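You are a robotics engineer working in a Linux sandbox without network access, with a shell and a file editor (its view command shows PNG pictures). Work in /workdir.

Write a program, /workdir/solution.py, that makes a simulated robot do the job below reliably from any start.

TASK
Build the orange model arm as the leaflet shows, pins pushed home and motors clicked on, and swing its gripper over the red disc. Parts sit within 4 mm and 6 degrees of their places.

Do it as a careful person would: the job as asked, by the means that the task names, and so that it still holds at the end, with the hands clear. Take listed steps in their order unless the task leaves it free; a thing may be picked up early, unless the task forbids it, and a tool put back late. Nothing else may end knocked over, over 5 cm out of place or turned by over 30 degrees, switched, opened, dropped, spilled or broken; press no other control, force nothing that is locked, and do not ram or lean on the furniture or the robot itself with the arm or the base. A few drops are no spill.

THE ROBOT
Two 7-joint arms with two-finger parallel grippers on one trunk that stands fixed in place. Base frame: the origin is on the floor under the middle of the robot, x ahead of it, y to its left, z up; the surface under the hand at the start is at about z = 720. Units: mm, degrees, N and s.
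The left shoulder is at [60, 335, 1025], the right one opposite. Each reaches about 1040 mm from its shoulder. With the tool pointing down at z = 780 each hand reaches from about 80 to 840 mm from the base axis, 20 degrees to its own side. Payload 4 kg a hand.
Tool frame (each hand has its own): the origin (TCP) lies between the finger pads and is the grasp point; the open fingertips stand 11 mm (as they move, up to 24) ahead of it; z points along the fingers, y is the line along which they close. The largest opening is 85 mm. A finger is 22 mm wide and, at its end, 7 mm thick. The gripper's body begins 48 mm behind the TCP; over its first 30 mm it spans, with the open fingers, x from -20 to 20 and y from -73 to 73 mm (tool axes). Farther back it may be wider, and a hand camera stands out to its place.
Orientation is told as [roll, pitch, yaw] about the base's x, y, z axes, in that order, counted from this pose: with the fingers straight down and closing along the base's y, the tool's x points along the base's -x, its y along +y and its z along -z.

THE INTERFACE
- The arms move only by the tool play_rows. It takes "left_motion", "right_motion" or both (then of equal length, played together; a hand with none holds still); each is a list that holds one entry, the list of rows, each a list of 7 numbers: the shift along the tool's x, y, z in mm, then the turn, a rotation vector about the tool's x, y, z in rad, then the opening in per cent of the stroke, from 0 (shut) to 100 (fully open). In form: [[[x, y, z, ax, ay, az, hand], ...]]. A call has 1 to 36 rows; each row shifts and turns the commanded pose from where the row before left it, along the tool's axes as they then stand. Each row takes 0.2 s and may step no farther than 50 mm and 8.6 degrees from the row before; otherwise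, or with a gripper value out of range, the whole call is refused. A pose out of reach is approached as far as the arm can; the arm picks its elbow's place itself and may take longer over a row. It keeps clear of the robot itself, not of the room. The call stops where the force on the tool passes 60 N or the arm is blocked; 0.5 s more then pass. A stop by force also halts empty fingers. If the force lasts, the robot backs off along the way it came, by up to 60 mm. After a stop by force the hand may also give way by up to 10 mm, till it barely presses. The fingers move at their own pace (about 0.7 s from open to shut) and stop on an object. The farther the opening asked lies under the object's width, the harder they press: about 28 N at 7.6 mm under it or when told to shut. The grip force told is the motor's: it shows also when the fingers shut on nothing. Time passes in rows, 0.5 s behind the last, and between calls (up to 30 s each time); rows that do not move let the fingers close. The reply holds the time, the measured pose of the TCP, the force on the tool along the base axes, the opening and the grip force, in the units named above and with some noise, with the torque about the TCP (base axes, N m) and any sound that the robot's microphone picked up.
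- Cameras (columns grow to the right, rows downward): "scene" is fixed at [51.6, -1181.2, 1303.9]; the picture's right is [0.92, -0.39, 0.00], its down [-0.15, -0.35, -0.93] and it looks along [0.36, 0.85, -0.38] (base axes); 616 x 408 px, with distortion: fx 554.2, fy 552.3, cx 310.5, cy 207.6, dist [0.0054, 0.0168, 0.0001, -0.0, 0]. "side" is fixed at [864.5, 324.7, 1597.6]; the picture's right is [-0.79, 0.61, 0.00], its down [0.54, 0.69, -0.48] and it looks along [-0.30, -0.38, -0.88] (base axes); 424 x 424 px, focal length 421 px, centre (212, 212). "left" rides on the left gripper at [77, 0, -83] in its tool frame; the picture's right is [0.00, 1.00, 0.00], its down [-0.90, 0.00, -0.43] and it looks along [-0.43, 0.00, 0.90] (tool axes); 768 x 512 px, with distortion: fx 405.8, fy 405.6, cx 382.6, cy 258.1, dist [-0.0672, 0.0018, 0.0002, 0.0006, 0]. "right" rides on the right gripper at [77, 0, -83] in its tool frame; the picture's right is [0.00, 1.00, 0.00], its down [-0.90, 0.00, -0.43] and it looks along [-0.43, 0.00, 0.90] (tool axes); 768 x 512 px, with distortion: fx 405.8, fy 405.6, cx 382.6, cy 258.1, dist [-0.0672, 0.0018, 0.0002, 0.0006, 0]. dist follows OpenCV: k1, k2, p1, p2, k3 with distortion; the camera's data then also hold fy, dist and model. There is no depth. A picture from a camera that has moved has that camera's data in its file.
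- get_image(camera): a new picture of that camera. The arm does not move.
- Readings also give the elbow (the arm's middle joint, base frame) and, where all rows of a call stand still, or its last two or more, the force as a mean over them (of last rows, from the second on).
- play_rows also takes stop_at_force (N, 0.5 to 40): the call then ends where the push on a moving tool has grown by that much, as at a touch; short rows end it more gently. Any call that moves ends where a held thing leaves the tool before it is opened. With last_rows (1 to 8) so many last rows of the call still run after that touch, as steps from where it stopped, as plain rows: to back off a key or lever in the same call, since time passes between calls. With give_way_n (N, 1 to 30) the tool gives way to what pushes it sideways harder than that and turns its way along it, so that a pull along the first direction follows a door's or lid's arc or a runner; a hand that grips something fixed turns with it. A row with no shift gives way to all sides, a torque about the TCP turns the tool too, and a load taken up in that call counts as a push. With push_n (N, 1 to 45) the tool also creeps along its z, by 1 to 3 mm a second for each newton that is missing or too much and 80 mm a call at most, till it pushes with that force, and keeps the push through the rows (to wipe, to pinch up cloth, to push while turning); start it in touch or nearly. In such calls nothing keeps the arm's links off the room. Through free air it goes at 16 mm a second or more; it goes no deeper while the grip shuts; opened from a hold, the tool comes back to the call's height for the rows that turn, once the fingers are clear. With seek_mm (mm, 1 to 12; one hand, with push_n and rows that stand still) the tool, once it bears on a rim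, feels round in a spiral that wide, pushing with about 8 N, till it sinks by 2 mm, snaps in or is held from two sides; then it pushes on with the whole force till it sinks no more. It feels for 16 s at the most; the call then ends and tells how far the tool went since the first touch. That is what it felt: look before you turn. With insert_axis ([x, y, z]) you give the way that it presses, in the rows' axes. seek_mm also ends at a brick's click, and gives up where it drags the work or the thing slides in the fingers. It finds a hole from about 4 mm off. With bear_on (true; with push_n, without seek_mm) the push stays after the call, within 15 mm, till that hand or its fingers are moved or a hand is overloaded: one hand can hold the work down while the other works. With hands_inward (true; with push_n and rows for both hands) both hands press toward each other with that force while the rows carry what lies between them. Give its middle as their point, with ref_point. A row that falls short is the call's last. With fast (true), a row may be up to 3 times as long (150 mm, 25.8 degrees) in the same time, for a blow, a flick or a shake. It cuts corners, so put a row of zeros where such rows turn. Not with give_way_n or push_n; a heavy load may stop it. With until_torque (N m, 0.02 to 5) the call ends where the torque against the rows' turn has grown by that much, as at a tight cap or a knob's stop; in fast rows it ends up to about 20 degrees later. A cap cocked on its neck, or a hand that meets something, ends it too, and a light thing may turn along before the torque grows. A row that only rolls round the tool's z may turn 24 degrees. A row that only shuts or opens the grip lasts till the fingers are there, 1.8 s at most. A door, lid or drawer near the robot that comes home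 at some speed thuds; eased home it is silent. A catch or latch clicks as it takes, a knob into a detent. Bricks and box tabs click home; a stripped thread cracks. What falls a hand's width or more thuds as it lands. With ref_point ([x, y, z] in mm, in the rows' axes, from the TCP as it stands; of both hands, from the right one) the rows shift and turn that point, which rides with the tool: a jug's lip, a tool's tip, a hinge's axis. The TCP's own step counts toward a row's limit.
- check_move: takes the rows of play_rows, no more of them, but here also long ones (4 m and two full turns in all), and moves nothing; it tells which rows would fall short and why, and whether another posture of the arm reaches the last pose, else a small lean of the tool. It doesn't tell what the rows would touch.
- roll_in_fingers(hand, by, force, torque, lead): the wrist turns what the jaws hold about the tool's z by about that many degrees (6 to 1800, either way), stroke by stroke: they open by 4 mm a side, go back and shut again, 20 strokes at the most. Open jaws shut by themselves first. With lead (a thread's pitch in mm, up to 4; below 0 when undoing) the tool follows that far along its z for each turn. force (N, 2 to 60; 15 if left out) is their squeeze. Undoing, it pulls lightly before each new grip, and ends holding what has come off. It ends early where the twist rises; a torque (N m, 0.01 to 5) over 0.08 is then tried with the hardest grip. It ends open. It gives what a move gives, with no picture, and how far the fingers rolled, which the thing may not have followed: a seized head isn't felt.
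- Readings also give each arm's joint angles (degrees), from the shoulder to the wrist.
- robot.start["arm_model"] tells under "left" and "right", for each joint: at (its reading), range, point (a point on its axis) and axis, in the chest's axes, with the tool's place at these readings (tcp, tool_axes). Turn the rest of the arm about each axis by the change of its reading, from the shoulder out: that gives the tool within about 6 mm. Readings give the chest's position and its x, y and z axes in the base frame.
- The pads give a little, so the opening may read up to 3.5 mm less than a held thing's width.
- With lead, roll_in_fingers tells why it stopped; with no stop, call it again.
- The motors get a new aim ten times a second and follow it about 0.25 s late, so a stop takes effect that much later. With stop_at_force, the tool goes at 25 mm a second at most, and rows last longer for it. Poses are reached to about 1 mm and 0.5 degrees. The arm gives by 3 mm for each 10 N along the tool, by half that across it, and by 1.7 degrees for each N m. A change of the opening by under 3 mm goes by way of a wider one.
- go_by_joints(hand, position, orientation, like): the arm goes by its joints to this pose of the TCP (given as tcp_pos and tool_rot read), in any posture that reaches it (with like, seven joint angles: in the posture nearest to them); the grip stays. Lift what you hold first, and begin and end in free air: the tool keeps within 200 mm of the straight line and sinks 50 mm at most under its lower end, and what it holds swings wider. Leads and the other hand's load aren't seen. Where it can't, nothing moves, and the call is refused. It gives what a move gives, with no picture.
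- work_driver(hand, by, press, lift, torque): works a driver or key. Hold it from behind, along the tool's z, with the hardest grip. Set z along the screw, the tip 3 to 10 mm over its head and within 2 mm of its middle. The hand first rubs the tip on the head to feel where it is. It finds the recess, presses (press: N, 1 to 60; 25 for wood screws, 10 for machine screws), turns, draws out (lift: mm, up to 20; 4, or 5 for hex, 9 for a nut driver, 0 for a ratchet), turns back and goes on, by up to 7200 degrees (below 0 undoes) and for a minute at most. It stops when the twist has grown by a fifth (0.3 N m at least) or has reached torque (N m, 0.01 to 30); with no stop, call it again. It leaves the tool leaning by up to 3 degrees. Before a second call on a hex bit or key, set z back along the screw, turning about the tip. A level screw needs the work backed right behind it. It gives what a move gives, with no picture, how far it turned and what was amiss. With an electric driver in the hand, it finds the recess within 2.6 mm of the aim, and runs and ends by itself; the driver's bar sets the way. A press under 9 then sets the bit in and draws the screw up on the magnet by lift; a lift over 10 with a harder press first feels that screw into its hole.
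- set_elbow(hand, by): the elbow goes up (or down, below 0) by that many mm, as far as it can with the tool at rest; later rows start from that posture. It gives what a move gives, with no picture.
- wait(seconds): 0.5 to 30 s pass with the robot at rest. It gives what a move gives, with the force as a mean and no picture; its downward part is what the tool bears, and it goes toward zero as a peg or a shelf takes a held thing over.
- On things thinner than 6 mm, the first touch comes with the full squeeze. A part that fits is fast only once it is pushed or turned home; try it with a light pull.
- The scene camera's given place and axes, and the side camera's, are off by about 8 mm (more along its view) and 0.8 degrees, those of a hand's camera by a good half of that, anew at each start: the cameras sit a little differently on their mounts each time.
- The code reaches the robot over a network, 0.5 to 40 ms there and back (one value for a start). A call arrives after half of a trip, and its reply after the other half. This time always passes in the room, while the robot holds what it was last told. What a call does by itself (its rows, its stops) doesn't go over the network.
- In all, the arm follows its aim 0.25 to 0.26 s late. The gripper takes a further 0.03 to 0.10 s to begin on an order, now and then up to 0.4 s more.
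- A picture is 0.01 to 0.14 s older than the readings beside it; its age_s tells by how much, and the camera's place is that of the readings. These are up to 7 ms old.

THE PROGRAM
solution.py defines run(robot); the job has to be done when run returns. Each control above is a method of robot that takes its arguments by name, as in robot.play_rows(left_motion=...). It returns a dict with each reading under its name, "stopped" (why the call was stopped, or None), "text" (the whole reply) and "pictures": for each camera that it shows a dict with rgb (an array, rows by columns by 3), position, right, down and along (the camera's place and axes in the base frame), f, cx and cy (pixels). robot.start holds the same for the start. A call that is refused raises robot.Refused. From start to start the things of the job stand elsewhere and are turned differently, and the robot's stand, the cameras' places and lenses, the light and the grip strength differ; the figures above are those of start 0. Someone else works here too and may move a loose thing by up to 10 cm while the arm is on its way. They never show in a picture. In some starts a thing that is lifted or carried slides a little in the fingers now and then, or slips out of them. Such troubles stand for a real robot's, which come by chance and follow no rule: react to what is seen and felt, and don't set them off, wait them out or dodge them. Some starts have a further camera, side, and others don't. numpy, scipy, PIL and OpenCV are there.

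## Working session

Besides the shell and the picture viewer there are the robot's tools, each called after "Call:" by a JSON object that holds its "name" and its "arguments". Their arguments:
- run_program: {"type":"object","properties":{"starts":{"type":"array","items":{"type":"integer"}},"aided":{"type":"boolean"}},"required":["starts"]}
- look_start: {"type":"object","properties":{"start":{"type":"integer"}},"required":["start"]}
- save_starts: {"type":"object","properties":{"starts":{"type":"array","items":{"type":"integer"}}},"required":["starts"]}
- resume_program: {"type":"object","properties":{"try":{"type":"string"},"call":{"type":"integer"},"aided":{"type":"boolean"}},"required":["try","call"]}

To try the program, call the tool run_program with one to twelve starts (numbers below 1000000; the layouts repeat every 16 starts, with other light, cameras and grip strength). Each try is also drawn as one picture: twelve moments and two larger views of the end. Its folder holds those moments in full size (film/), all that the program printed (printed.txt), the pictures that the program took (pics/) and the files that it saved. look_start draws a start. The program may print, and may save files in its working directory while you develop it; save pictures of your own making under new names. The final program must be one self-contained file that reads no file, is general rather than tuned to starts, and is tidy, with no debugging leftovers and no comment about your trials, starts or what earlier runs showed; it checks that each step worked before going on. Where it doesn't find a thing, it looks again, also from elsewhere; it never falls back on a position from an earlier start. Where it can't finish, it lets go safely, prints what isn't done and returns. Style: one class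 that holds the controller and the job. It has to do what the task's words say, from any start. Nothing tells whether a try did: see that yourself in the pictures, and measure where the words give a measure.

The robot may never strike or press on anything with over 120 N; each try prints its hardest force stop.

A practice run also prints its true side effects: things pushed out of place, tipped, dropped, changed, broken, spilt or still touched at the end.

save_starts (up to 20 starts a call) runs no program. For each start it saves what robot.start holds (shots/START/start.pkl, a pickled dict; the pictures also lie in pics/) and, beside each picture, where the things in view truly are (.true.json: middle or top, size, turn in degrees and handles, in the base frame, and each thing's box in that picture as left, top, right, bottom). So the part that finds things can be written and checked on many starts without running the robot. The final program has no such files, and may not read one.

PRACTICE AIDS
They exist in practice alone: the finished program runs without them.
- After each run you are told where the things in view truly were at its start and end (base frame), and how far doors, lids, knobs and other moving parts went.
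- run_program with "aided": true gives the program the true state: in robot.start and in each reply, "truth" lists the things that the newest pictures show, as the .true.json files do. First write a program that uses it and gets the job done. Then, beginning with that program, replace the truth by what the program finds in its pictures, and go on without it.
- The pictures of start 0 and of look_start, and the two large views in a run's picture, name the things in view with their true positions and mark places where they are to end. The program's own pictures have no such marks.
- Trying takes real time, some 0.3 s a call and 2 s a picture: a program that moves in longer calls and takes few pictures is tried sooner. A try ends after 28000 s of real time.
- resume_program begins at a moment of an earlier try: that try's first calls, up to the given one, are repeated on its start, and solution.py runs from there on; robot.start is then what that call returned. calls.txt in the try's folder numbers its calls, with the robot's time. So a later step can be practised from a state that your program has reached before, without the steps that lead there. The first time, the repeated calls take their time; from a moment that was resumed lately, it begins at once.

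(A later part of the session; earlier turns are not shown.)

```bash
cd /workdir && cat src/j_handling.py src/k_job.py
```

```text
    # ------------------------------------------------------------ handling

    def let_go(self, hand, opening, back=HOVER):
        """Opens the fingers, leaves the load where it is, and draws back."""
        load = self.held.pop(hand, None)
        if load:
            self.places[load.name] = self.tool(hand) @ inverse(load.pose)
        self.set_fingers(hand, opening)
        self.move(hand, backed(self.aim[hand], 25), 9)
        self.move(hand, backed(self.aim[hand], back - 25))

    def clasp(self, hand, name, T, grip, back=HOVER):
        """Goes from hovering to tool pose T and shuts the fingers. False if they don't close on the part."""
        if self.creep(hand, T, T[:3, 2], (22, 6)):
            opening = self.opening[hand]
            self.set_fingers(hand, 0)
            if abs(self.width(hand) - grip.width) < 5:
                self.held[hand] = SimpleNamespace(name=name, **vars(hold(grip.square, grip.width)))
                return True
            self.set_fingers(hand, opening)
        self.let_go(hand, self.opening[hand], back)
        return False

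    def take(self, hand, name, pick):
        """Picks up a lying part, after a last look at it."""
        self.park(OTHER[hand])
        self.set_fingers(hand, pick.opening)
        if not self.travel(hand, backed(pick.pose, pick.hover), pick.pose):
            return False
        view, before = self.look(hand), self.places[name]
        found = self.refine(name, [view], before, RESTING, (8, 5, 3, 2, 2))
        if found.score < FOUND:
            self.lose(name)
            return False
        self.places[name] = found.pose
        self.check_around([view], name)
        if self.missing or misfit(self.kit[name], before, found.pose) > 4:
            return False
        if not self.clasp(hand, name, found.pose @ inverse(before) @ pick.pose, pick.grip, pick.hover):
            self.lose(name)
            return False
        P, step, lift = self.places.pop(name), STEP[name], 25 * Z
        if step.parent in ("plate", *self.built) and self.off_seat(step, P)[1] < 6:
            lift = -(self.seat(step)[:3, :3] @ step.way) * (step.depth + 15)
        return self.move(hand, shift(*lift) @ self.aim[hand], 9)

    def follow_load(self, hand, views):
        """Measures how a part sits in the fingers, also after it has slid. Gives how well the views show it."""
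        load = self.held[hand]
        thing, tool = self.kit[load.name], self.tool(hand)
        T = tool @ inverse(load.pose)
        found = self.refine(load.name, views, T, GRIPPED, (8, 5, 3, 2, 2), tool)
        if found.score < SURE:
            turns = [tool @ turn(Y, degrees) @ inverse(load.pose) for degrees in (0, *range(-72, 73, 6))]
            spots = grid(np.arange(-24, 25, 2), [0], np.arange(-10, 31, 2)) @ tool[:3, :3].T
            for P in match(views, thing, turns, spots, 4, self.scenery(load.name)):
                found = max(found, self.refine(load.name, views, P, GRIPPED, (5, 3, 2, 2), tool),
                            key=lambda each: each.score - min(misfit(thing, T, each.pose) / 100, 0.1))
        if found.score > SEEN:
            load.pose = inverse(found.pose) @ tool
        return found.score

    def pass_over(self, giver, passing):
        """Hands the load to the other hand."""
        taker, load = OTHER[giver], self.held[giver]
        self.set_fingers(taker, passing.opening)
        if not (self.park(taker) and self.travel(giver, passing.meeting @ load.pose)):
            return False
        planned = load.pose
        self.follow_load(giver, [self.look(giver)])
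        if misfit(self.kit[load.name], inverse(planned), inverse(load.pose)) > 3:
            return False
        T = self.tool(giver) @ inverse(load.pose) @ passing.taken.pose
        if not self.travel(taker, backed(T, HOVER), backed(T, 10)):
            return False
        found = self.refine(load.name, [self.look(taker)], self.tool(giver) @ inverse(load.pose), (2, 2, 2, 1, 1, 1))
        if giver not in self.held or not self.clasp(taker, load.name, found.pose @ passing.taken.pose, passing.taken):
            return False
        self.held.pop(giver, None)
        self.let_go(giver, min(OPEN, load.width + 12))
        return self.park(giver)

    def bring(self, name, P, path):
        """One move toward holding a part so that it can be put at pose P. Gives hand and stance once it can."""
        hand, grips = self.holder(name), self.kit[name].grips
        if hand is None:
            plan = self.plan(name, P, path, grips) or self.plan(name, P, path, leaning(grips))
            if plan is None:
                return self.move_aside(name) if self.best_stance(name, P, grips, path) else self.make_room(name, P)
            if not self.take(plan.hand, name, plan.pick):
                return None
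            hand = plan.hand
        load = self.held[hand]
        put = self.stances(hand, name, P, [load], path)[1](0)
        if put is None or put.cost > 7:
            puts = self.shortlist(grips, self.stances(OTHER[hand], name, P, grips, path), 25)
            passing = self.plan_passing(name, hand, [SimpleNamespace(grip=load, cost=0)], puts,
                                        put.cost - 2 if put else np.inf)
            if passing:
                self.pass_over(hand, passing)
                return None
        if put is None:
            self.lay_down(hand)
        return put and (hand, put)

    def lay_down(self, hand):
        """Lays the load on a free patch of the table, in whichever way this grip allows."""
        load = self.held[hand]
        path = [back * Z for back in (0, 10, 30)]
        for (lift, bound), P in itertools.product(((0, 7), (5, 9), (12, np.inf)), self.free_spots(load.name)):
            put = self.stances(hand, load.name, shift(z=lift) @ P, [load], path)[1](0)
            if put and put.cost < bound and self.park(OTHER[hand]) and self.travel(hand, shift(z=30) @ put.pose, put.pose):
                self.follow_load(hand, [self.look(hand)])
                drop = self.clearance(hand, self.tool(hand), [], np.inf)
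                self.move(hand, shift(z=-drop - 1 + lift / 6) @ self.tool(hand), 5, stop_at_force=4)
                self.let_go(hand, put.opening, put.hover)
                if load.name in self.places:
                    found = self.settle_on(load.name, [self.look(hand)], P @ put.twin)
                    self.places[load.name] = found.pose
                    if found.score < FOUND:
                        self.lose(load.name)
            if hand not in self.held:
                return
        raise Stuck(f"there is no room to lay down the {load.name}")

    def best_stance(self, name, P, grips, path=(np.zeros(3),)):
        """The hand and the stance that suit a part at pose P best, or None."""
        options = [(hand, stance) for hand in SIDE
                   for stance in self.shortlist(grips, self.stances(hand, name, P, grips, path), 8)]
        return min(options, key=lambda entry: entry[1].cost, default=None)

    def move_aside(self, name, tried=()):
        """Takes a loose part by any grip and lays it on a free patch."""
        grips, P = self.kit[name].grips, self.places[name]
        option = self.best_stance(name, P, grips) or self.best_stance(name, P, leaning(grips))
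        if option is None:
            self.make_room(name, P, tried)
        elif self.take(option[0], name, option[1]):
            self.lay_down(option[0])

    def make_room(self, name, P, tried=()):
        """Moves the loose part aside that lies nearest to a part's pose P."""
        near = self.loose_near(self.kit[name].form, [P], 100, name, *tried)
        if not near:
            raise Stuck(f"there is no room for the hand at the {name}")
        self.move_aside(near[0], (name, *tried))

    # ------------------------------------------------------------ putting together

    def follow(self, name, spread=SEATED):
        """Measures a built part anew; whatever stands on it goes along. Gives how well the recent views show it."""
        thing, T = self.kit[name], self.places[name]
        found = self.refine(name, self.recent, T, spread, (8, 5, 3, 2, 2))
        if found.score < SURE and found.share > 0.2 and name in SWINGING:
            turns = [self.swung(degrees) @ T for degrees in (0, *np.arange(-30, 31, 1.5))]
            for P in match(self.recent[-3:], thing, turns, grid((-3, 0, 3), (-3, 0, 3), [0]), 2)[:2]:
                found = max(found, self.refine(name, self.recent, P, spread),
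                            key=lambda each: each.score - min(misfit(thing, T, each.pose) / 100, 0.1))
        if found.score > SEEN and found.share > 0.3:
            self.shift_built(name, found.pose @ inverse(T))
        return found.score * (found.share > 0.3)

    def swung(self, degrees):
        """The change of pose by a swing about the pedestal."""
        axis = pose(self.middle("pedestal"))
        return axis @ turn(Z, degrees) @ inverse(axis)

    def shift_built(self, name, change):
        self.places[name] = change @ self.places[name]
        for each in STEPS:
            if each.parent == name and each.name in self.built:
                self.shift_built(each.name, change)

    def follow_chain(self, name, spread=SEATED):
        """Measures a built part and all that it stands on, from the plate up."""
        if name != "plate":
            self.follow_chain(STEP[name].parent, spread)
            self.follow(name, spread)

    def off_seat(self, step, T):
        """How far a part at T stands out of its seat and beside it (mm), and how far it is turned from it (degrees)."""
        thing, own = self.kit[step.name], inverse(self.seat(step)) @ T
        out = -own[:3, 3] @ step.way
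        turned = (angle(own[:3, 2], Z) if thing.is_round or step.name == "turret"
                  else min(apart(own, twin)[1] for twin in thing.twins))
        return out, np.linalg.norm(own[:3, 3] + out * step.way), turned

    def sits(self, step, slack):
        """Whether a part is in its seat, standing out of it by less than the slack."""
        out, beside, turned = self.off_seat(step, self.places[step.name])
        return out < slack and beside < 6 and turned < 12

    def seen_at_seat(self, step):
        """Whether the recent views show a part at its seat. It counts as built if it sits there, as loose if it sticks."""
        best = SimpleNamespace(score=0.0)
        for out in np.arange(0, step.depth + 5, 6):
            P = self.berth(step) @ shift(*(-out * step.way))
            found = self.refine(step.name, self.recent, P, (1.5, 1.5, 1.5, 2, 2, 3), (8, 5, 3, 2, 2))
            best = found if found.score > best.score + 0.03 else best
            if best.score > SURE:
                break
        if best.score > FOUND:
            self.places[step.name] = best.pose
            if self.sits(step, 17 if step.proud else 6 if step.clicks else 3.5):
                self.built.append(step.name)
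                if step.proud or step.clicks:
                    self.unfastened.add(step.name)
        return best.score > FOUND

    def check_seat(self, step):
        """Measures a part that was left at its seat, from further sides if there is any doubt."""
        for count in range(3):
            if count:
                self.look_at(self.middle(step.name, self.seat(step)), 240, self.recent, slants=(35, 55), name=step.name)
            if step.parent != "plate":
                self.follow(step.parent)
            seen = self.seen_at_seat(step)
            if step.name in self.built or seen and count:
                return
        self.lose(step.name)

    def line_up(self, step, hand):
        """Measures the load and its seat, with the other hand looking on where one view isn't enough. False if unseen."""
        def measure():
            return self.follow_load(hand, views), 1.0 if step.parent == "plate" else self.follow(step.parent)

        views = [self.look(hand)]
        scores = (0, 0) if step.depth > 25 or self.misses[step.name] else measure()
        if min(scores) < FOUND:
            tip = step.way * ((self.kit[step.name].form.points @ step.way).max() - step.depth - 10)
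            views += self.look_at(apply(self.berth(step), tip), 230, slants=(45, 60, 75), name=step.name,
                                  along=self.tool(hand)[:3, 1])
            if not self.park(OTHER[hand]) or hand not in self.held:
                return False
            scores = measure()
        if scores[0] < SEEN:
            self.lay_down(hand)
        elif scores[1] < SEEN:
            self.misses[step.name] += 1
            if self.misses[step.name] > 3:
                self.lose(step.parent)
        return min(scores) >= SEEN

    def push_in(self, step, hand, T, way):
        """Pushes the load along the way to tool pose T, yielding to what rubs it sideways. Gives the mm it stays short."""
        def short():
            return (T[:3, 3] - self.tool(hand)[:3, 3]) @ way

        def busy():
            return hand in self.held and (short() > 2.5 or step.clicks and self.clicks == clicks)

        clicks, end, left = self.clicks, shift(*(way * (0 if step.proud else 1.5))) @ T, np.inf
        self.move(hand, end, 4, stop_at_force=step.force)
        while busy() and short() < left - 1.5:
            left = short()
            self.play(hand, [self.aim[hand]] * 2)
            felt = np.array(self.reading.get(hand + "_mean force", self.reading[hand + "_force"]))
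            aside = felt - (felt @ way) * way
            nudge = shift(*(1.5 * unit(aside) * (np.linalg.norm(aside) > 0.6)))
            end = nudge @ end
            self.move(hand, nudge @ shift(*(-3 * way)) @ self.aim[hand])
            self.move(hand, end, 2.5, stop_at_force=step.force)
        if busy() and step.force > 3:
            self.play(hand, [self.aim[hand]] * 3, push_n=14 if step.clicks else 8, seek_mm=4,
                      insert_axis=[float(v) for v in way @ self.aim[hand][:3, :3]])
        return short()

    def tipped(self, name, hand, way):
        """Whether a built part has leant away from the hand's load instead of taking it in."""
        views, T = [self.look(hand)], self.places[name]
        found = max((self.refine(name, views, shift(*(far * way)) @ T, (3, 3, 1, 4, 4, 4), (8, 5, 3, 2, 2))
                     for far in (0, 7, 14)), key=lambda each: each.score)
        self.recent = []
        return found.score > SEEN and (found.pose - T)[:3, 3] @ way > 6

    def insert(self, step, hand, put):
        """Brings the held part before its seat, lines it up by eye, and pushes it in by feel."""
        load, hover = self.held[hand], shift(*self.way_in(step, self.berth(step))[-1]) @ put.pose
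        if not (self.park(OTHER[hand]) and self.travel(hand, hover, put.pose) and self.line_up(step, hand)):
            return
        P, misses = self.berth(step), self.misses[step.name]
        T, way = P @ put.twin @ load.pose, P[:3, :3] @ step.way
        if sum(apart(T, put.pose)) > 10:
            return
        if misses > 1:
            T = shift(*(P @ turn(Z, 135 * misses))[:3, 0] * 1.5) @ T
        clicks, self.recent = self.clicks, []
        self.creep(hand, shift(*(-way * (step.depth + 2))) @ T, way, (8, 3))
        short = self.push_in(step, hand, T, way) if hand in self.held else np.inf
        slack = 4 if step.proud else max(2.5, 0.55 * step.depth - 2)
        if hand not in self.held or short > slack or step.proud and self.tipped(step.parent, hand, way):
            self.misses[step.name] += 1
            self.move(hand, shift(*(-way * max(step.depth + 20 - short, 15))) @ self.aim[hand], 6)
            return
        self.let_go(hand, put.opening, put.hover)
        self.look(hand)
        self.check_seat(step)
        if step.clicks and self.clicks > clicks:
            self.unfastened.discard(step.name)

    def approach(self, name, grips, path=(np.zeros(3),)):
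        """Brings a hand to one of the tool poses at a built part, after a last look. Gives the hand, or None."""
        P = self.seat(STEP[name]) if STEP[name].proud else self.places[name]
        option = self.best_stance(name, P, grips, path)
        if option is None:
            return self.make_room(name, P)
        hand, stance = option
        self.park(OTHER[hand])
        self.set_fingers(hand, stance.opening)
        if not self.travel(hand, backed(stance.pose, stance.hover), stance.pose):
            return None
        anchor = STEP[name].parent if STEP[name].proud else name
        before = self.places[anchor]
        self.look(hand)
        self.follow(anchor)
        T, self.recent = self.places[anchor] @ inverse(before) @ stance.pose, []
        if self.creep(hand, T, T[:3, 2], (22, 6)):
            return hand
        self.let_go(hand, stance.opening, stance.hover)

    def squeeze(self, step):
        """Pushes a pin in with one finger, then shuts the fingers across its head and the far side of the joint."""
        way = self.seat(step)[:3, :3] @ step.way
        grips = [hold(shift(z=-1) @ aligned(Y, Z) @ turn(Z, roll) @ shift(z=bite - fingertip(74)), 74, cost, (0,))
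                 for roll in (0, 180) for bite, cost in ((7, 0), (3, 1))]
        hand = self.approach(step.name, grips, [0 * way, 9 * way, 21 * way])
        if hand:
            start = self.aim[hand]
            self.move(hand, shift(*(21 * way)) @ start, 4, stop_at_force=3)
            self.move(hand, backed(shift(*(8.6 * way)) @ start, fingertip(49) - fingertip(74)), 6)
            self.set_fingers(hand, 0)
            if 44 < self.width(hand) < 49.5:
                self.unfastened.remove(step.name)
                self.places[step.name] = self.seat(step)
            self.let_go(hand, 68)
            self.look(hand)
            self.follow_chain(step.name)

    def press(self, step):
        """Presses a motor down with the shut fingertips till it clicks on."""
        hand = self.approach(step.name, [hold(shift(z=34) @ turn(Y, 180 + lean) @ shift(z=-fingertip(0)), 0, 0, (0,))
                                         for lean in (0, -15, 15)])
        if hand:
            self.move(hand, shift(z=-22) @ self.aim[hand], 3, stop_at_force=20)
            self.unfastened.remove(step.name)
            self.let_go(hand, 0)
            self.look(hand)
            self.follow_chain(step.name)

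    def swing_left(self):
        """By how many degrees the arm has yet to swing for its gripper to hang over the middle of the disc."""
        axis = self.middle("pedestal")
        return (heading(self.middle("disc") - axis) - heading(self.middle("gripper") - axis) + 180) % 360 - 180

    def swing(self):
        """Leads the end of the forearm round the pedestal, loosely between the fingers."""
        grips = [hold(shift(155, 0, 13) @ turn(Y, 180 + lean) @ turn(Z, roll) @ shift(z=5 - fingertip(36)), 36)
                 for lean in (0, -15, 15) for roll in (0, 180)]
        hand = self.approach("forearm", grips)
        if hand:
            axis, degrees, start = self.middle("pedestal"), self.swing_left(), self.aim[hand]
            self.set_fingers(hand, 35)
            parts = np.linspace(0, degrees + 0.6 * np.sign(degrees), int(abs(degrees) / 1.5) + 2)[1:]
            self.play(hand, [self.swung(part) @ start for part in parts], stop_at_force=8)
            self.shift_built("turret", self.swung(heading(self.tool(hand)[:3, 3] - axis) - heading(start[:3, 3] - axis)))
            self.let_go(hand, 56)
            self.look(hand)
            self.follow("forearm", SWUNG)
            self.follow("gripper")

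    # ------------------------------------------------------------ the steps

    def open_steps(self):
        return [step for step in STEPS if step.name not in self.built or step.name in self.unfastened]

    def assemble(self, step):
        """One move toward having this step of the leaflet done."""
        for hand in [hand for hand, load in self.held.items() if load.name != step.name]:
            return self.lay_down(hand)
        if step.name in self.unfastened:
            return self.squeeze(step) if step.proud else self.press(step)
        P = self.berth(step)
        path = self.way_in(step, P)
        if not self.held:
            for name in self.missing:
                return self.find(name)
            for name in self.loose_near(self.kit[step.name].form, [shift(*each) @ P for each in path], 4, step.name):
                return self.move_aside(name)
        ready = self.bring(step.name, P, path)
        if ready:
            self.insert(step, *ready)

    def build(self):
        """Works through the steps that are still open, in the leaflet's order."""
        tries = dict.fromkeys(STEP, 0)
        while self.open_steps():
            step = self.open_steps()[0]
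            tries[step.name] += 1
            if tries[step.name] > 18:
                raise Stuck(f"the {step.name} would not go on")
            self.assemble(step)
            if step not in self.open_steps():
                self.shunned = []

    def swing_over(self):
        for _ in range(5):
            if abs(self.swing_left()) < 0.6:
                return
            for hand in list(self.held):
                self.lay_down(hand)
            self.swing()

    def inspect(self):
        """Looks at the model from three sides, measures every part anew, and reopens the steps that have come undone."""
        views = []
        for _ in range(3):
            views += self.look_at(self.middle("plate") + 110 * Z, 300, views, slants=(45, 60))
        doubts = [step for step in STEPS if self.follow(step.name, SWUNG) < SEEN or not self.sits(step, 3)]
        for step in doubts:
            if all(each.parent != step.name for each in STEPS):
                self.built.remove(step.name)
                self.check_seat(step)

    def let_go_safely(self, hand):
        """Lays the load on a free patch, or else sets it down where it is."""
        with contextlib.suppress(Stuck):
            self.lay_down(hand)
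        if hand in self.held:
            self.move(hand, shift(z=self.table - self.tool(hand)[2, 3]) @ self.aim[hand], 5, stop_at_force=4)
            self.let_go(hand, min(OPEN, self.width(hand) + 12))

    def work(self):
        self.survey(*self.tour())
        for _ in range(4):
            self.build()
            self.swing_over()
            self.inspect()
            if not self.open_steps() and abs(self.swing_left()) < 1.2:
                return
        raise Stuck("the model does not pass its last check")

    def run(self):
        try:
            self.work()
            print("The arm is built, and its gripper hangs over the disc.")
        except (Stuck, self.robot.Refused) as reason:
            print(f"Stopped: {reason}.")
            print("Not done:", *(f"the {step.name};" for step in self.open_steps()), "the swing over the disc.")
        with contextlib.suppress(self.robot.Refused):
            for hand in list(self.held):
                self.let_go_safely(hand)
            for hand in SIDE:
                self.park(hand)
```

```bash
cd /workdir && cat src/i_planning.py src/e_kit.py
```

```text
    # ------------------------------------------------------------ planning

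    def seat(self, step):
        """Where a part belongs. The arm is built swung aside, so that it stands clear of the disc."""
        if step.name == "turret" and step.name not in self.built:
            return pose(self.places[step.parent][:3, 3], self.places["plate"][:3, :3]) @ step.seat @ turn(Z, ASIDE)
        T = self.places[step.parent] @ step.seat
        return shift(z=self.table + level(step.name) - T[2, 3]) @ T if step.proud else T

    def berth(self, step):
        """Where the hand leaves a part: in its seat, or standing proud of it where the fingers need the room."""
        return self.seat(step) @ shift(*(-step.proud * step.way))

    def stance(self, grip, T, cost, clouds, own, path):
        """Checks a tool pose at a part: room for the shut hand along the path, and for the open one to come or go."""
        shut, room = hand_shape(round(grip.width)), 8.0
        if self.height(shut, T) < 2:
            return None
        for offset in path:
            room = least_gap(shut, shift(*offset) @ T, clouds, room)
            if room < 1.5:
                return None
        options = []
        for spare, extra in zip(grip.spares, (0, 0.2, 0.5)):
            opening, free = min(OPEN, grip.width + spare), room
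            for back, cramped in ((0, None), (10, None), (22, None), (35, 3.5), (50, 2.5), (HOVER, 0)):
                free = least_gap(hand_shape(round(opening)), backed(T, back), clouds + [own], free)
                if free < 1.5:
                    break
                if cramped is not None:
                    options.append(SimpleNamespace(grip=grip, pose=T, opening=opening, hover=back,
                                                   cost=cost + extra + cramped + 3 * ramp(free, 8, 1.5)))
            if free == room:
                break
        return min(options, key=lambda option: option.cost, default=None)

    def stances(self, hand, name, P, grips, path=(np.zeros(3),), clouds=None):
        """For a part at pose P: a floor for the cost of each grip, and a function that gives a grip's best stance."""
        thing = self.kit[name]
        clouds, own = self.obstacles(name) if clouds is None else clouds, placed(thing, P)
        poses = P @ thing.twins @ np.array([grip.pose for grip in grips])[:, None]
        costs = self.strain(hand, poses)

        def judge(g, k):
            stance = self.stance(grips[g], poses[g, k], costs[g, k], clouds, own, path)
            if stance:
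                stance.twin, ends = thing.twins[k], [backed(stance.pose, stance.hover), shift(*path[-1]) @ stance.pose]
                shunned = any(each == hand and max(apart(end, bad)) < 25 for each, bad in self.shunned for end in ends)
                return None if shunned or np.isinf(self.strain(hand, ends).max()) else stance

        return costs.min(1), functools.lru_cache(None)(lambda g: cheapest(costs[g], functools.partial(judge, g)))

    def way_in(self, step, P):
        """The shifts by which a part stands off its seat on its way in."""
        return [-back * (P[:3, :3] @ step.way) for back in (0, 8, 18, step.depth + 5, step.depth + 30)]

    @staticmethod
    def shortlist(grips, stances, count):
        """The best few stances, each costed with its grip."""
        floors, best = stances
        floors, found = floors + [grip.cost for grip in grips], []
        for g in np.argsort(floors):
            if np.isinf(floors[g]) or len(found) == count:
                break
            found += [SimpleNamespace(**{**vars(stance), "cost": stance.cost + grips[g].cost})
                      for stance in [best(g)] if stance]
        return found

    def meeting(self, name, giver, given, taken):
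        """Where in the air two hands can both hold a part by these tool poses in its axes."""
        apart_axis = aligned(unit(given[:3, 2] - taken[:3, 2]), -SIDE[giver] * Y)
        centred = shift(*-(given[:3, 3] + taken[:3, 3]) / 2)
        poses = np.array([pose(spot) @ turn(Z, yaw) @ turn(Y, pitch) @ apart_axis @ centred
                          for spot in grid((480, 600), (-80, 80), self.table + np.array((150, 300)))
                          for yaw in (-25, 0, 25) for pitch in range(0, 360, 15)])
        costs = (self.strain(giver, poses @ given) + self.strain(OTHER[giver], poses @ taken)
                 + (poses[:, 2, 3] - self.table) / 300)
        clouds, form = self.obstacles(name), hand_shape(50)

        def judge(k):
            P = poses[k]
            ends = {giver: P @ given, OTHER[giver]: P @ taken}
            bodies = [(self.kit[name].form, P)] + [(form, backed(T, back)) for T in ends.values() for back in (0, HOVER)]
            if (all(min(self.height(body, T), least_gap(body, T, clouds, 31)) > 30 for body, T in bodies)
                    and all(self.strain(hand, backed(T, HOVER)) < np.inf for hand, T in ends.items())):
                return SimpleNamespace(pose=P, cost=costs[k])

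        return cheapest(costs, judge)

    def plan_passing(self, name, giver, picks, puts, bound):
        """The best hand-over that leads from one of the picks to one of the other hand's puts."""
        thing = self.kit[name]
        triples = [(pick, put, twin @ put.grip.pose) for pick in picks for put in puts
                   for twin in thing.twins[::2 if thing.is_round else 1]]
        spreads = np.array([angle(pick.grip.pose[:3, 2], taken[:3, 2]) for pick, _, taken in triples])
        costs = np.array([pick.cost + put.cost for pick, put, _ in triples]) + np.where(
            spreads > 55, 3 + (spreads / 90) ** 2, np.inf)

        def judge(k):
            pick, put, taken = triples[k]
            given, opening, room = pick.grip.pose, min(OPEN, put.grip.width + 16), 8.0
            for giving, taking, backs in ((pick.grip.width, opening, ((0, 0), (0, 15), (0, 40))),
                                          (min(OPEN, pick.grip.width + 12), put.grip.width, ((0, 0), (15, 0), (40, 0)))):
                for giver_back, taker_back in backs:
                    room = gap(hand_shape(round(taking)), inverse(backed(given, giver_back)) @ backed(taken, taker_back),
                               hand_body(2 * round(giving / 2)).cloud, room)
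                    if room < 3:
                        return None
            meeting = self.meeting(name, giver, given, taken)
            return meeting and SimpleNamespace(
                hand=giver, pick=pick, taken=hold(taken, put.grip.width), opening=opening,
                meeting=meeting.pose, cost=costs[k] + 2 * ramp(room, 8, 3) + max(meeting.cost - 6, 0) / 4)

        return cheapest(costs, judge, bound)

    def plan(self, name, P, path, grips):
        """How to take a lying part so that it can be brought to pose P: by one hand, or by way of the other."""
        squared, best = [hold(grip.square, grip.width, grip.cost) for grip in grips], None
        picks = {hand: self.stances(hand, name, self.places[name], grips) for hand in SIDE}
        puts = {hand: self.stances(hand, name, P, squared, path) for hand in SIDE}
        for hand in SIDE:
            def judge(g):
                pick = picks[hand][1](g)
                put = pick and puts[hand][1](g)
                return put and SimpleNamespace(hand=hand, pick=pick, cost=grips[g].cost + pick.cost + put.cost)

            floors = picks[hand][0] + puts[hand][0] + [grip.cost for grip in grips]
            best = cheapest(floors, judge, best.cost if best else np.inf) or best
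        for hand in SIDE if grips is self.kit[name].grips and (best is None or best.cost > 8) else ():
            best = self.plan_passing(name, hand, self.shortlist(grips, picks[hand], 25),
                                     self.shortlist(grips, puts[OTHER[hand]], 25), best.cost - 2 if best else np.inf) or best
        return best

    def free_spots(self, name):
        """Poses on the bench, the best first, where a part would lie well clear of the edges and of everything else."""
        thing, plate = self.kit[name], self.places["plate"]
        others = cKDTree(np.vstack([cloud.points[::3, :2] for cloud in self.obstacles(name)]))
        spots = apply(plate, grid(np.arange(-280, 441, 30), np.arange(-190, 171, 30), [0]))
        spots = spots[(spots[:, 0] > 400) & (spots[:, 0] < 750)]
        beside_model = np.linalg.norm(spots - plate[:3, 3], axis=1)
        poses, costs = [], []
        for order, rest in enumerate(thing.rests):
            for yaw in range(0, 1 if thing.is_round and abs(rest[2, 2]) > 0.99 else 360, 45):
                T = turn(Z, yaw) @ shift(*-apply(rest, thing.form.middle)[:2]) @ rest
                points = spots[:, None] + apply(T, thing.cloud[::len(thing.cloud) // 60])
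                flat = apply(inverse(plate), points)[..., :2]
                room = np.minimum(others.query(points[..., :2])[0],
                                  np.minimum(flat - BENCH[0], BENCH[1] - flat).min(-1) - 25).min(1)
                cost = abs(beside_model - 220) / 8 - np.minimum(room, 65) + 15 * min(order, 2)
                for k in [k for k in np.argsort(cost) if room[k] > 15][:5]:
                    poses.append(pose(spots[k]) @ T)
                    costs.append(cost[k])
        return [poses[k] for k in np.argsort(costs)]

    def loose_near(self, form, poses, within, *but):
        """The loose parts, the nearest first, that lie so near to a shape at any of the poses."""
        gaps = {name: min(gap(form, P, placed(self.kit[name], T).points, within) for P in poses)
                for name, T in self.places.items() if name not in (*FIXTURES, *self.built, *but)}
        return sorted((name for name in gaps if gaps[name] < within), key=gaps.get)


# ---------------------------------------------------------------- the kit: how each part rests and is held

PAINTS = dict(orange=0, red=1, blue=2, navy=2, black=3, steel=4, white=4)
SINGLE = np.eye(4)[None]
ROUND = np.array([turn(Z, a) for a in range(0, 360, 15)])


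def halves(axis):
    return np.array([np.eye(4), turn(axis, 180)])


def hold(T, width, cost=0.0, spares=(20, 13, 7), square=None):
    """A tool pose in a part's axes: the width there, how poor a hold it is, and how much wider to open for it.

    square: what the pose becomes when a part that is taken with leaning fingers turns square to them.
    """
    return SimpleNamespace(pose=T, width=width, cost=cost, spares=spares, square=T if square is None else square)


def leaning(grips):
    """The grips with the fingers leant to either side, which reaches a little farther."""
    return [hold(grip.pose @ shift(z=12) @ turn(X, lean) @ shift(z=-15), grip.width + 3, grip.cost, (17, 12),
                 grip.pose @ shift(z=-7)) for grip in grips for lean in (-16, 16)]


def list_grips(form, cloud, pinches, is_round):
    """Every way to hold a part."""
    grips = []
    for spot, closing, width, bites, cost in pinches:
        for roll, degrees in itertools.product((0,) if is_round else (0, 180), range(0, 360, 15)):
            facing = pose(spot) @ aligned(Y, closing) @ turn(Y, degrees) @ turn(Z, roll)
            for bite in bites:
                T = facing @ shift(z=bite - fingertip(width))
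                if gap(hand_shape(round(width + 4)), T, cloud, 2) > 1.2:
                    grips.append(hold(T, width, cost + (max(bites) - bite) / 6))
    return grips


def part(form, paint, twins=SINGLE, downs=(-Z,), pinches=(), spacing=2.5):
    """A thing with its main paint and the turns that leave it unchanged.

    downs: the sides on which it can lie, the usual one first.
    pinches: spot, closing axis, width, how far the fingertips may reach past the spot, and how poor a hold that is.
    """
    cloud, paints = skin(form, spacing)
    return SimpleNamespace(form=form, paint=PAINTS[paint], twins=twins, is_round=twins is ROUND, cloud=cloud,
                           paints=np.array([PAINTS[p] for p in paints]), drawn=set(),
                           templates=[np.zeros((len(SIGHTS), *size), kind) for size, kind in (
                               ((40, 3), np.float32), ((40, 3), np.float32), ((12, 3), np.float32), ((12,), np.int32))],
                           rests=[shift(z=(form.points @ down).max()) @ aligned(down, -Z) for down in unit(downs)],
                           grips=list_grips(form, cloud, pinches, twins is ROUND))


def make_kit():
    slant = (0.96, 0, 0.28)
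    motor = [((0, 0, 19), Y, 24, (6, 10, 14), 0), ((0, 0, 11), Y, 24, (6, 9), 1)]
    pin = part(pin_shape(), "black", ROUND, [(0.975, 0, 0.22), X, -Z],
               [((0, 0, -7), Y, 22, (4, 7), 0), ((0, 0, -10.5), Y, 22, (4.5, 7.5), 0), ((0, 0, 23), Y, 8, (3,), 2)])
    return {
        "plate": part(plate_shape(), "navy", spacing=4),
        "stand": part(stand_shape(), "steel"),
        "leaflet": part(leaflet_shape(), "white", spacing=10),
        "forearm": part(forearm_shape(), "orange", SINGLE, [-Z, Y, -Y, (0.05, 0.54, 0.84), (0.05, -0.54, 0.84)], [
            ((0, 0, 20), Y, 32, (8, 14), 0), ((35, 0, 16), Y, 24.4, (6, 10), 0.7), ((80, 0, 16), Y, 24.4, (6, 10), 2),
            ((80, 0, 16), Z, 19.6, (6, 12), 3), ((-40, 0, 9), Y, 28.6, (5,), 3)]),
        "lower arm": part(lower_arm_shape(), "orange", halves(Y), [-Y, Y, (0.97, 0, 0.23), -Z], [
            ((-7, 0, 30), X, 32.4, (6, 9), 0.5), ((-6, 0, 26), Y, 27.6, (8, 14), 0), ((-7, 0, 52), Y, 13, (8, 12), 1),
            ((-7, 0, 52), X, 20.4, (4, 10), 1.5), ((0, 0, 0), slant, 31.1, (4, 9), 0),
            ((-3, 0, 10), slant, 31.1, (4, 9), 0), ((0, 0, 0), Y, 27.6, (6, 11), 0)]),
        "turret": part(turret_shape(), "orange", SINGLE,
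                       [-Z, (0, 0.93, 0.37), (0, -0.93, 0.37), (0.98, 0, 0.22), (-0.7, 0, 0.72), Z], [
            ((4, 0, 42), Y, 32, (7, 13), 0), ((4, 0, 42), X, 38, (7, 13), 0.3), ((0, 0, 14), Y, 58, (5, 9), 1),
            ((0, 0, 14), (1, 1, 0), 58, (5, 9), 1), ((0, 0, 14), (1, -1, 0), 58, (5, 9), 1)]),
        "disc": part(disc_shape(), "red", ROUND, [-Z, Z, X], [((0, 0, 12.5), Y, 58, (5, 8), 0)]),
        "blue motor": part(motor_shape("blue"), "blue", ROUND, [-Z, X, Z], motor),
        "pedestal": part(pedestal_shape(), "black", ROUND, [-Z, X, (0.71, 0, 0.7)],
                         [((0, 0, 13), Y, 58, (5, 9), 0), ((0, 0, 35), Y, 16, (5, 9), 1.5)]),
        "conduit": part(conduit_shape(), "black", halves(Z), [-Z, (0, -0.99, 0.12)], [
            ((0, 0, 40.6), Y, 10.8, (7, 13), 0), ((39, 0, 7), Y, 17.6, (4,), 2.5), ((0, 0, 40.6), Z, 10.8, (2.5,), 3)]),
        "shoulder pin": pin,
        "elbow pin": pin,
        "black motor": part(motor_shape("black"), "black", ROUND, [-Z, X, Z], motor),
        "gripper": part(gripper_shape(), "white", halves(Z), [-Z, (0, -1, -0.1), (-1, 0, -0.1), Z], [
            ((0, 0, 72), X, 28, (4, 6.5), 0), ((0, 0, 72), Y, 26, (4, 6.5), 0), ((0, 0, 76), X, 28, (4, 6.5), 0.7),
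            ((0, 0, 76), Y, 26, (4, 6.5), 0.7), ((0, 0, 42), X, 20, (5, 9), 1), ((0, 0, 42), Y, 18, (5, 9), 1)]),
        "cradle": part(cradle_shape(), "steel", ROUND, [-Z, Z, X], [((0, 0, 11), Y, 45.6, (4, 7), 0)]),
        "post": part(post_shape(), "steel", ROUND, [-Z, (0.99, 0, 0.14)], [
            ((0, 0, 45), Y, 18, (6, 12), 0), ((0, 0, 30), Y, 18, (6, 10), 0.5), ((0, 0, 8), Y, 30, (4, 9), 2)])}


def step(name, parent, seat, depth, way=-Z, force=6, clicks=False, proud=0.0):
    """A step of the leaflet: the part's seat on its parent, how deep it goes and which way (in its own axes)."""
    return SimpleNamespace(name=name, parent=parent, seat=seat, depth=depth, way=way, force=force, clicks=clicks, proud=proud)


STEPS = [step("pedestal", "plate", shift(z=10), 20),
         step("post", "plate", shift(145, 0, 10), 14),
         step("turret", "pedestal", shift(z=23.8), 22.5),
         step("cradle", "post", shift(z=60), 9),
         step("black motor", "turret", shift(-33, 0, 24), 6, clicks=True),
         step("disc", "cradle", shift(z=13.1), 6.6),
         step("lower arm", "turret", shift(-3, 0, 93.6), 26),
         step("shoulder pin", "turret", shift(4, -16, 43) @ turn(X, -90), 24.4, Z, force=3, proud=7),
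         step("forearm", "lower arm", shift(-7, 0, 37.6), 26),
         step("blue motor", "forearm", shift(z=36), 8.5, clicks=True),
         step("elbow pin", "forearm", shift(0, -15.9, 13.3) @ turn(X, -90), 24.4, Z, force=3, proud=7),
         step("conduit", "forearm", shift(79, 0, 25.6), 7.4, force=3),
         step("gripper", "forearm", shift(155.6, 0, -37), 63, force=3)]
STEP = {each.name: each for each in STEPS}
RACK = [shift(x, 98, 15.8) @ turn(X, -65) for x in (15, 85)]


def level(name):
    """How high above the table a part sits in the finished model."""
    return 0.0 if name == "plate" else STEP[name].seat[2, 3] + level(STEP[name].parent)
```

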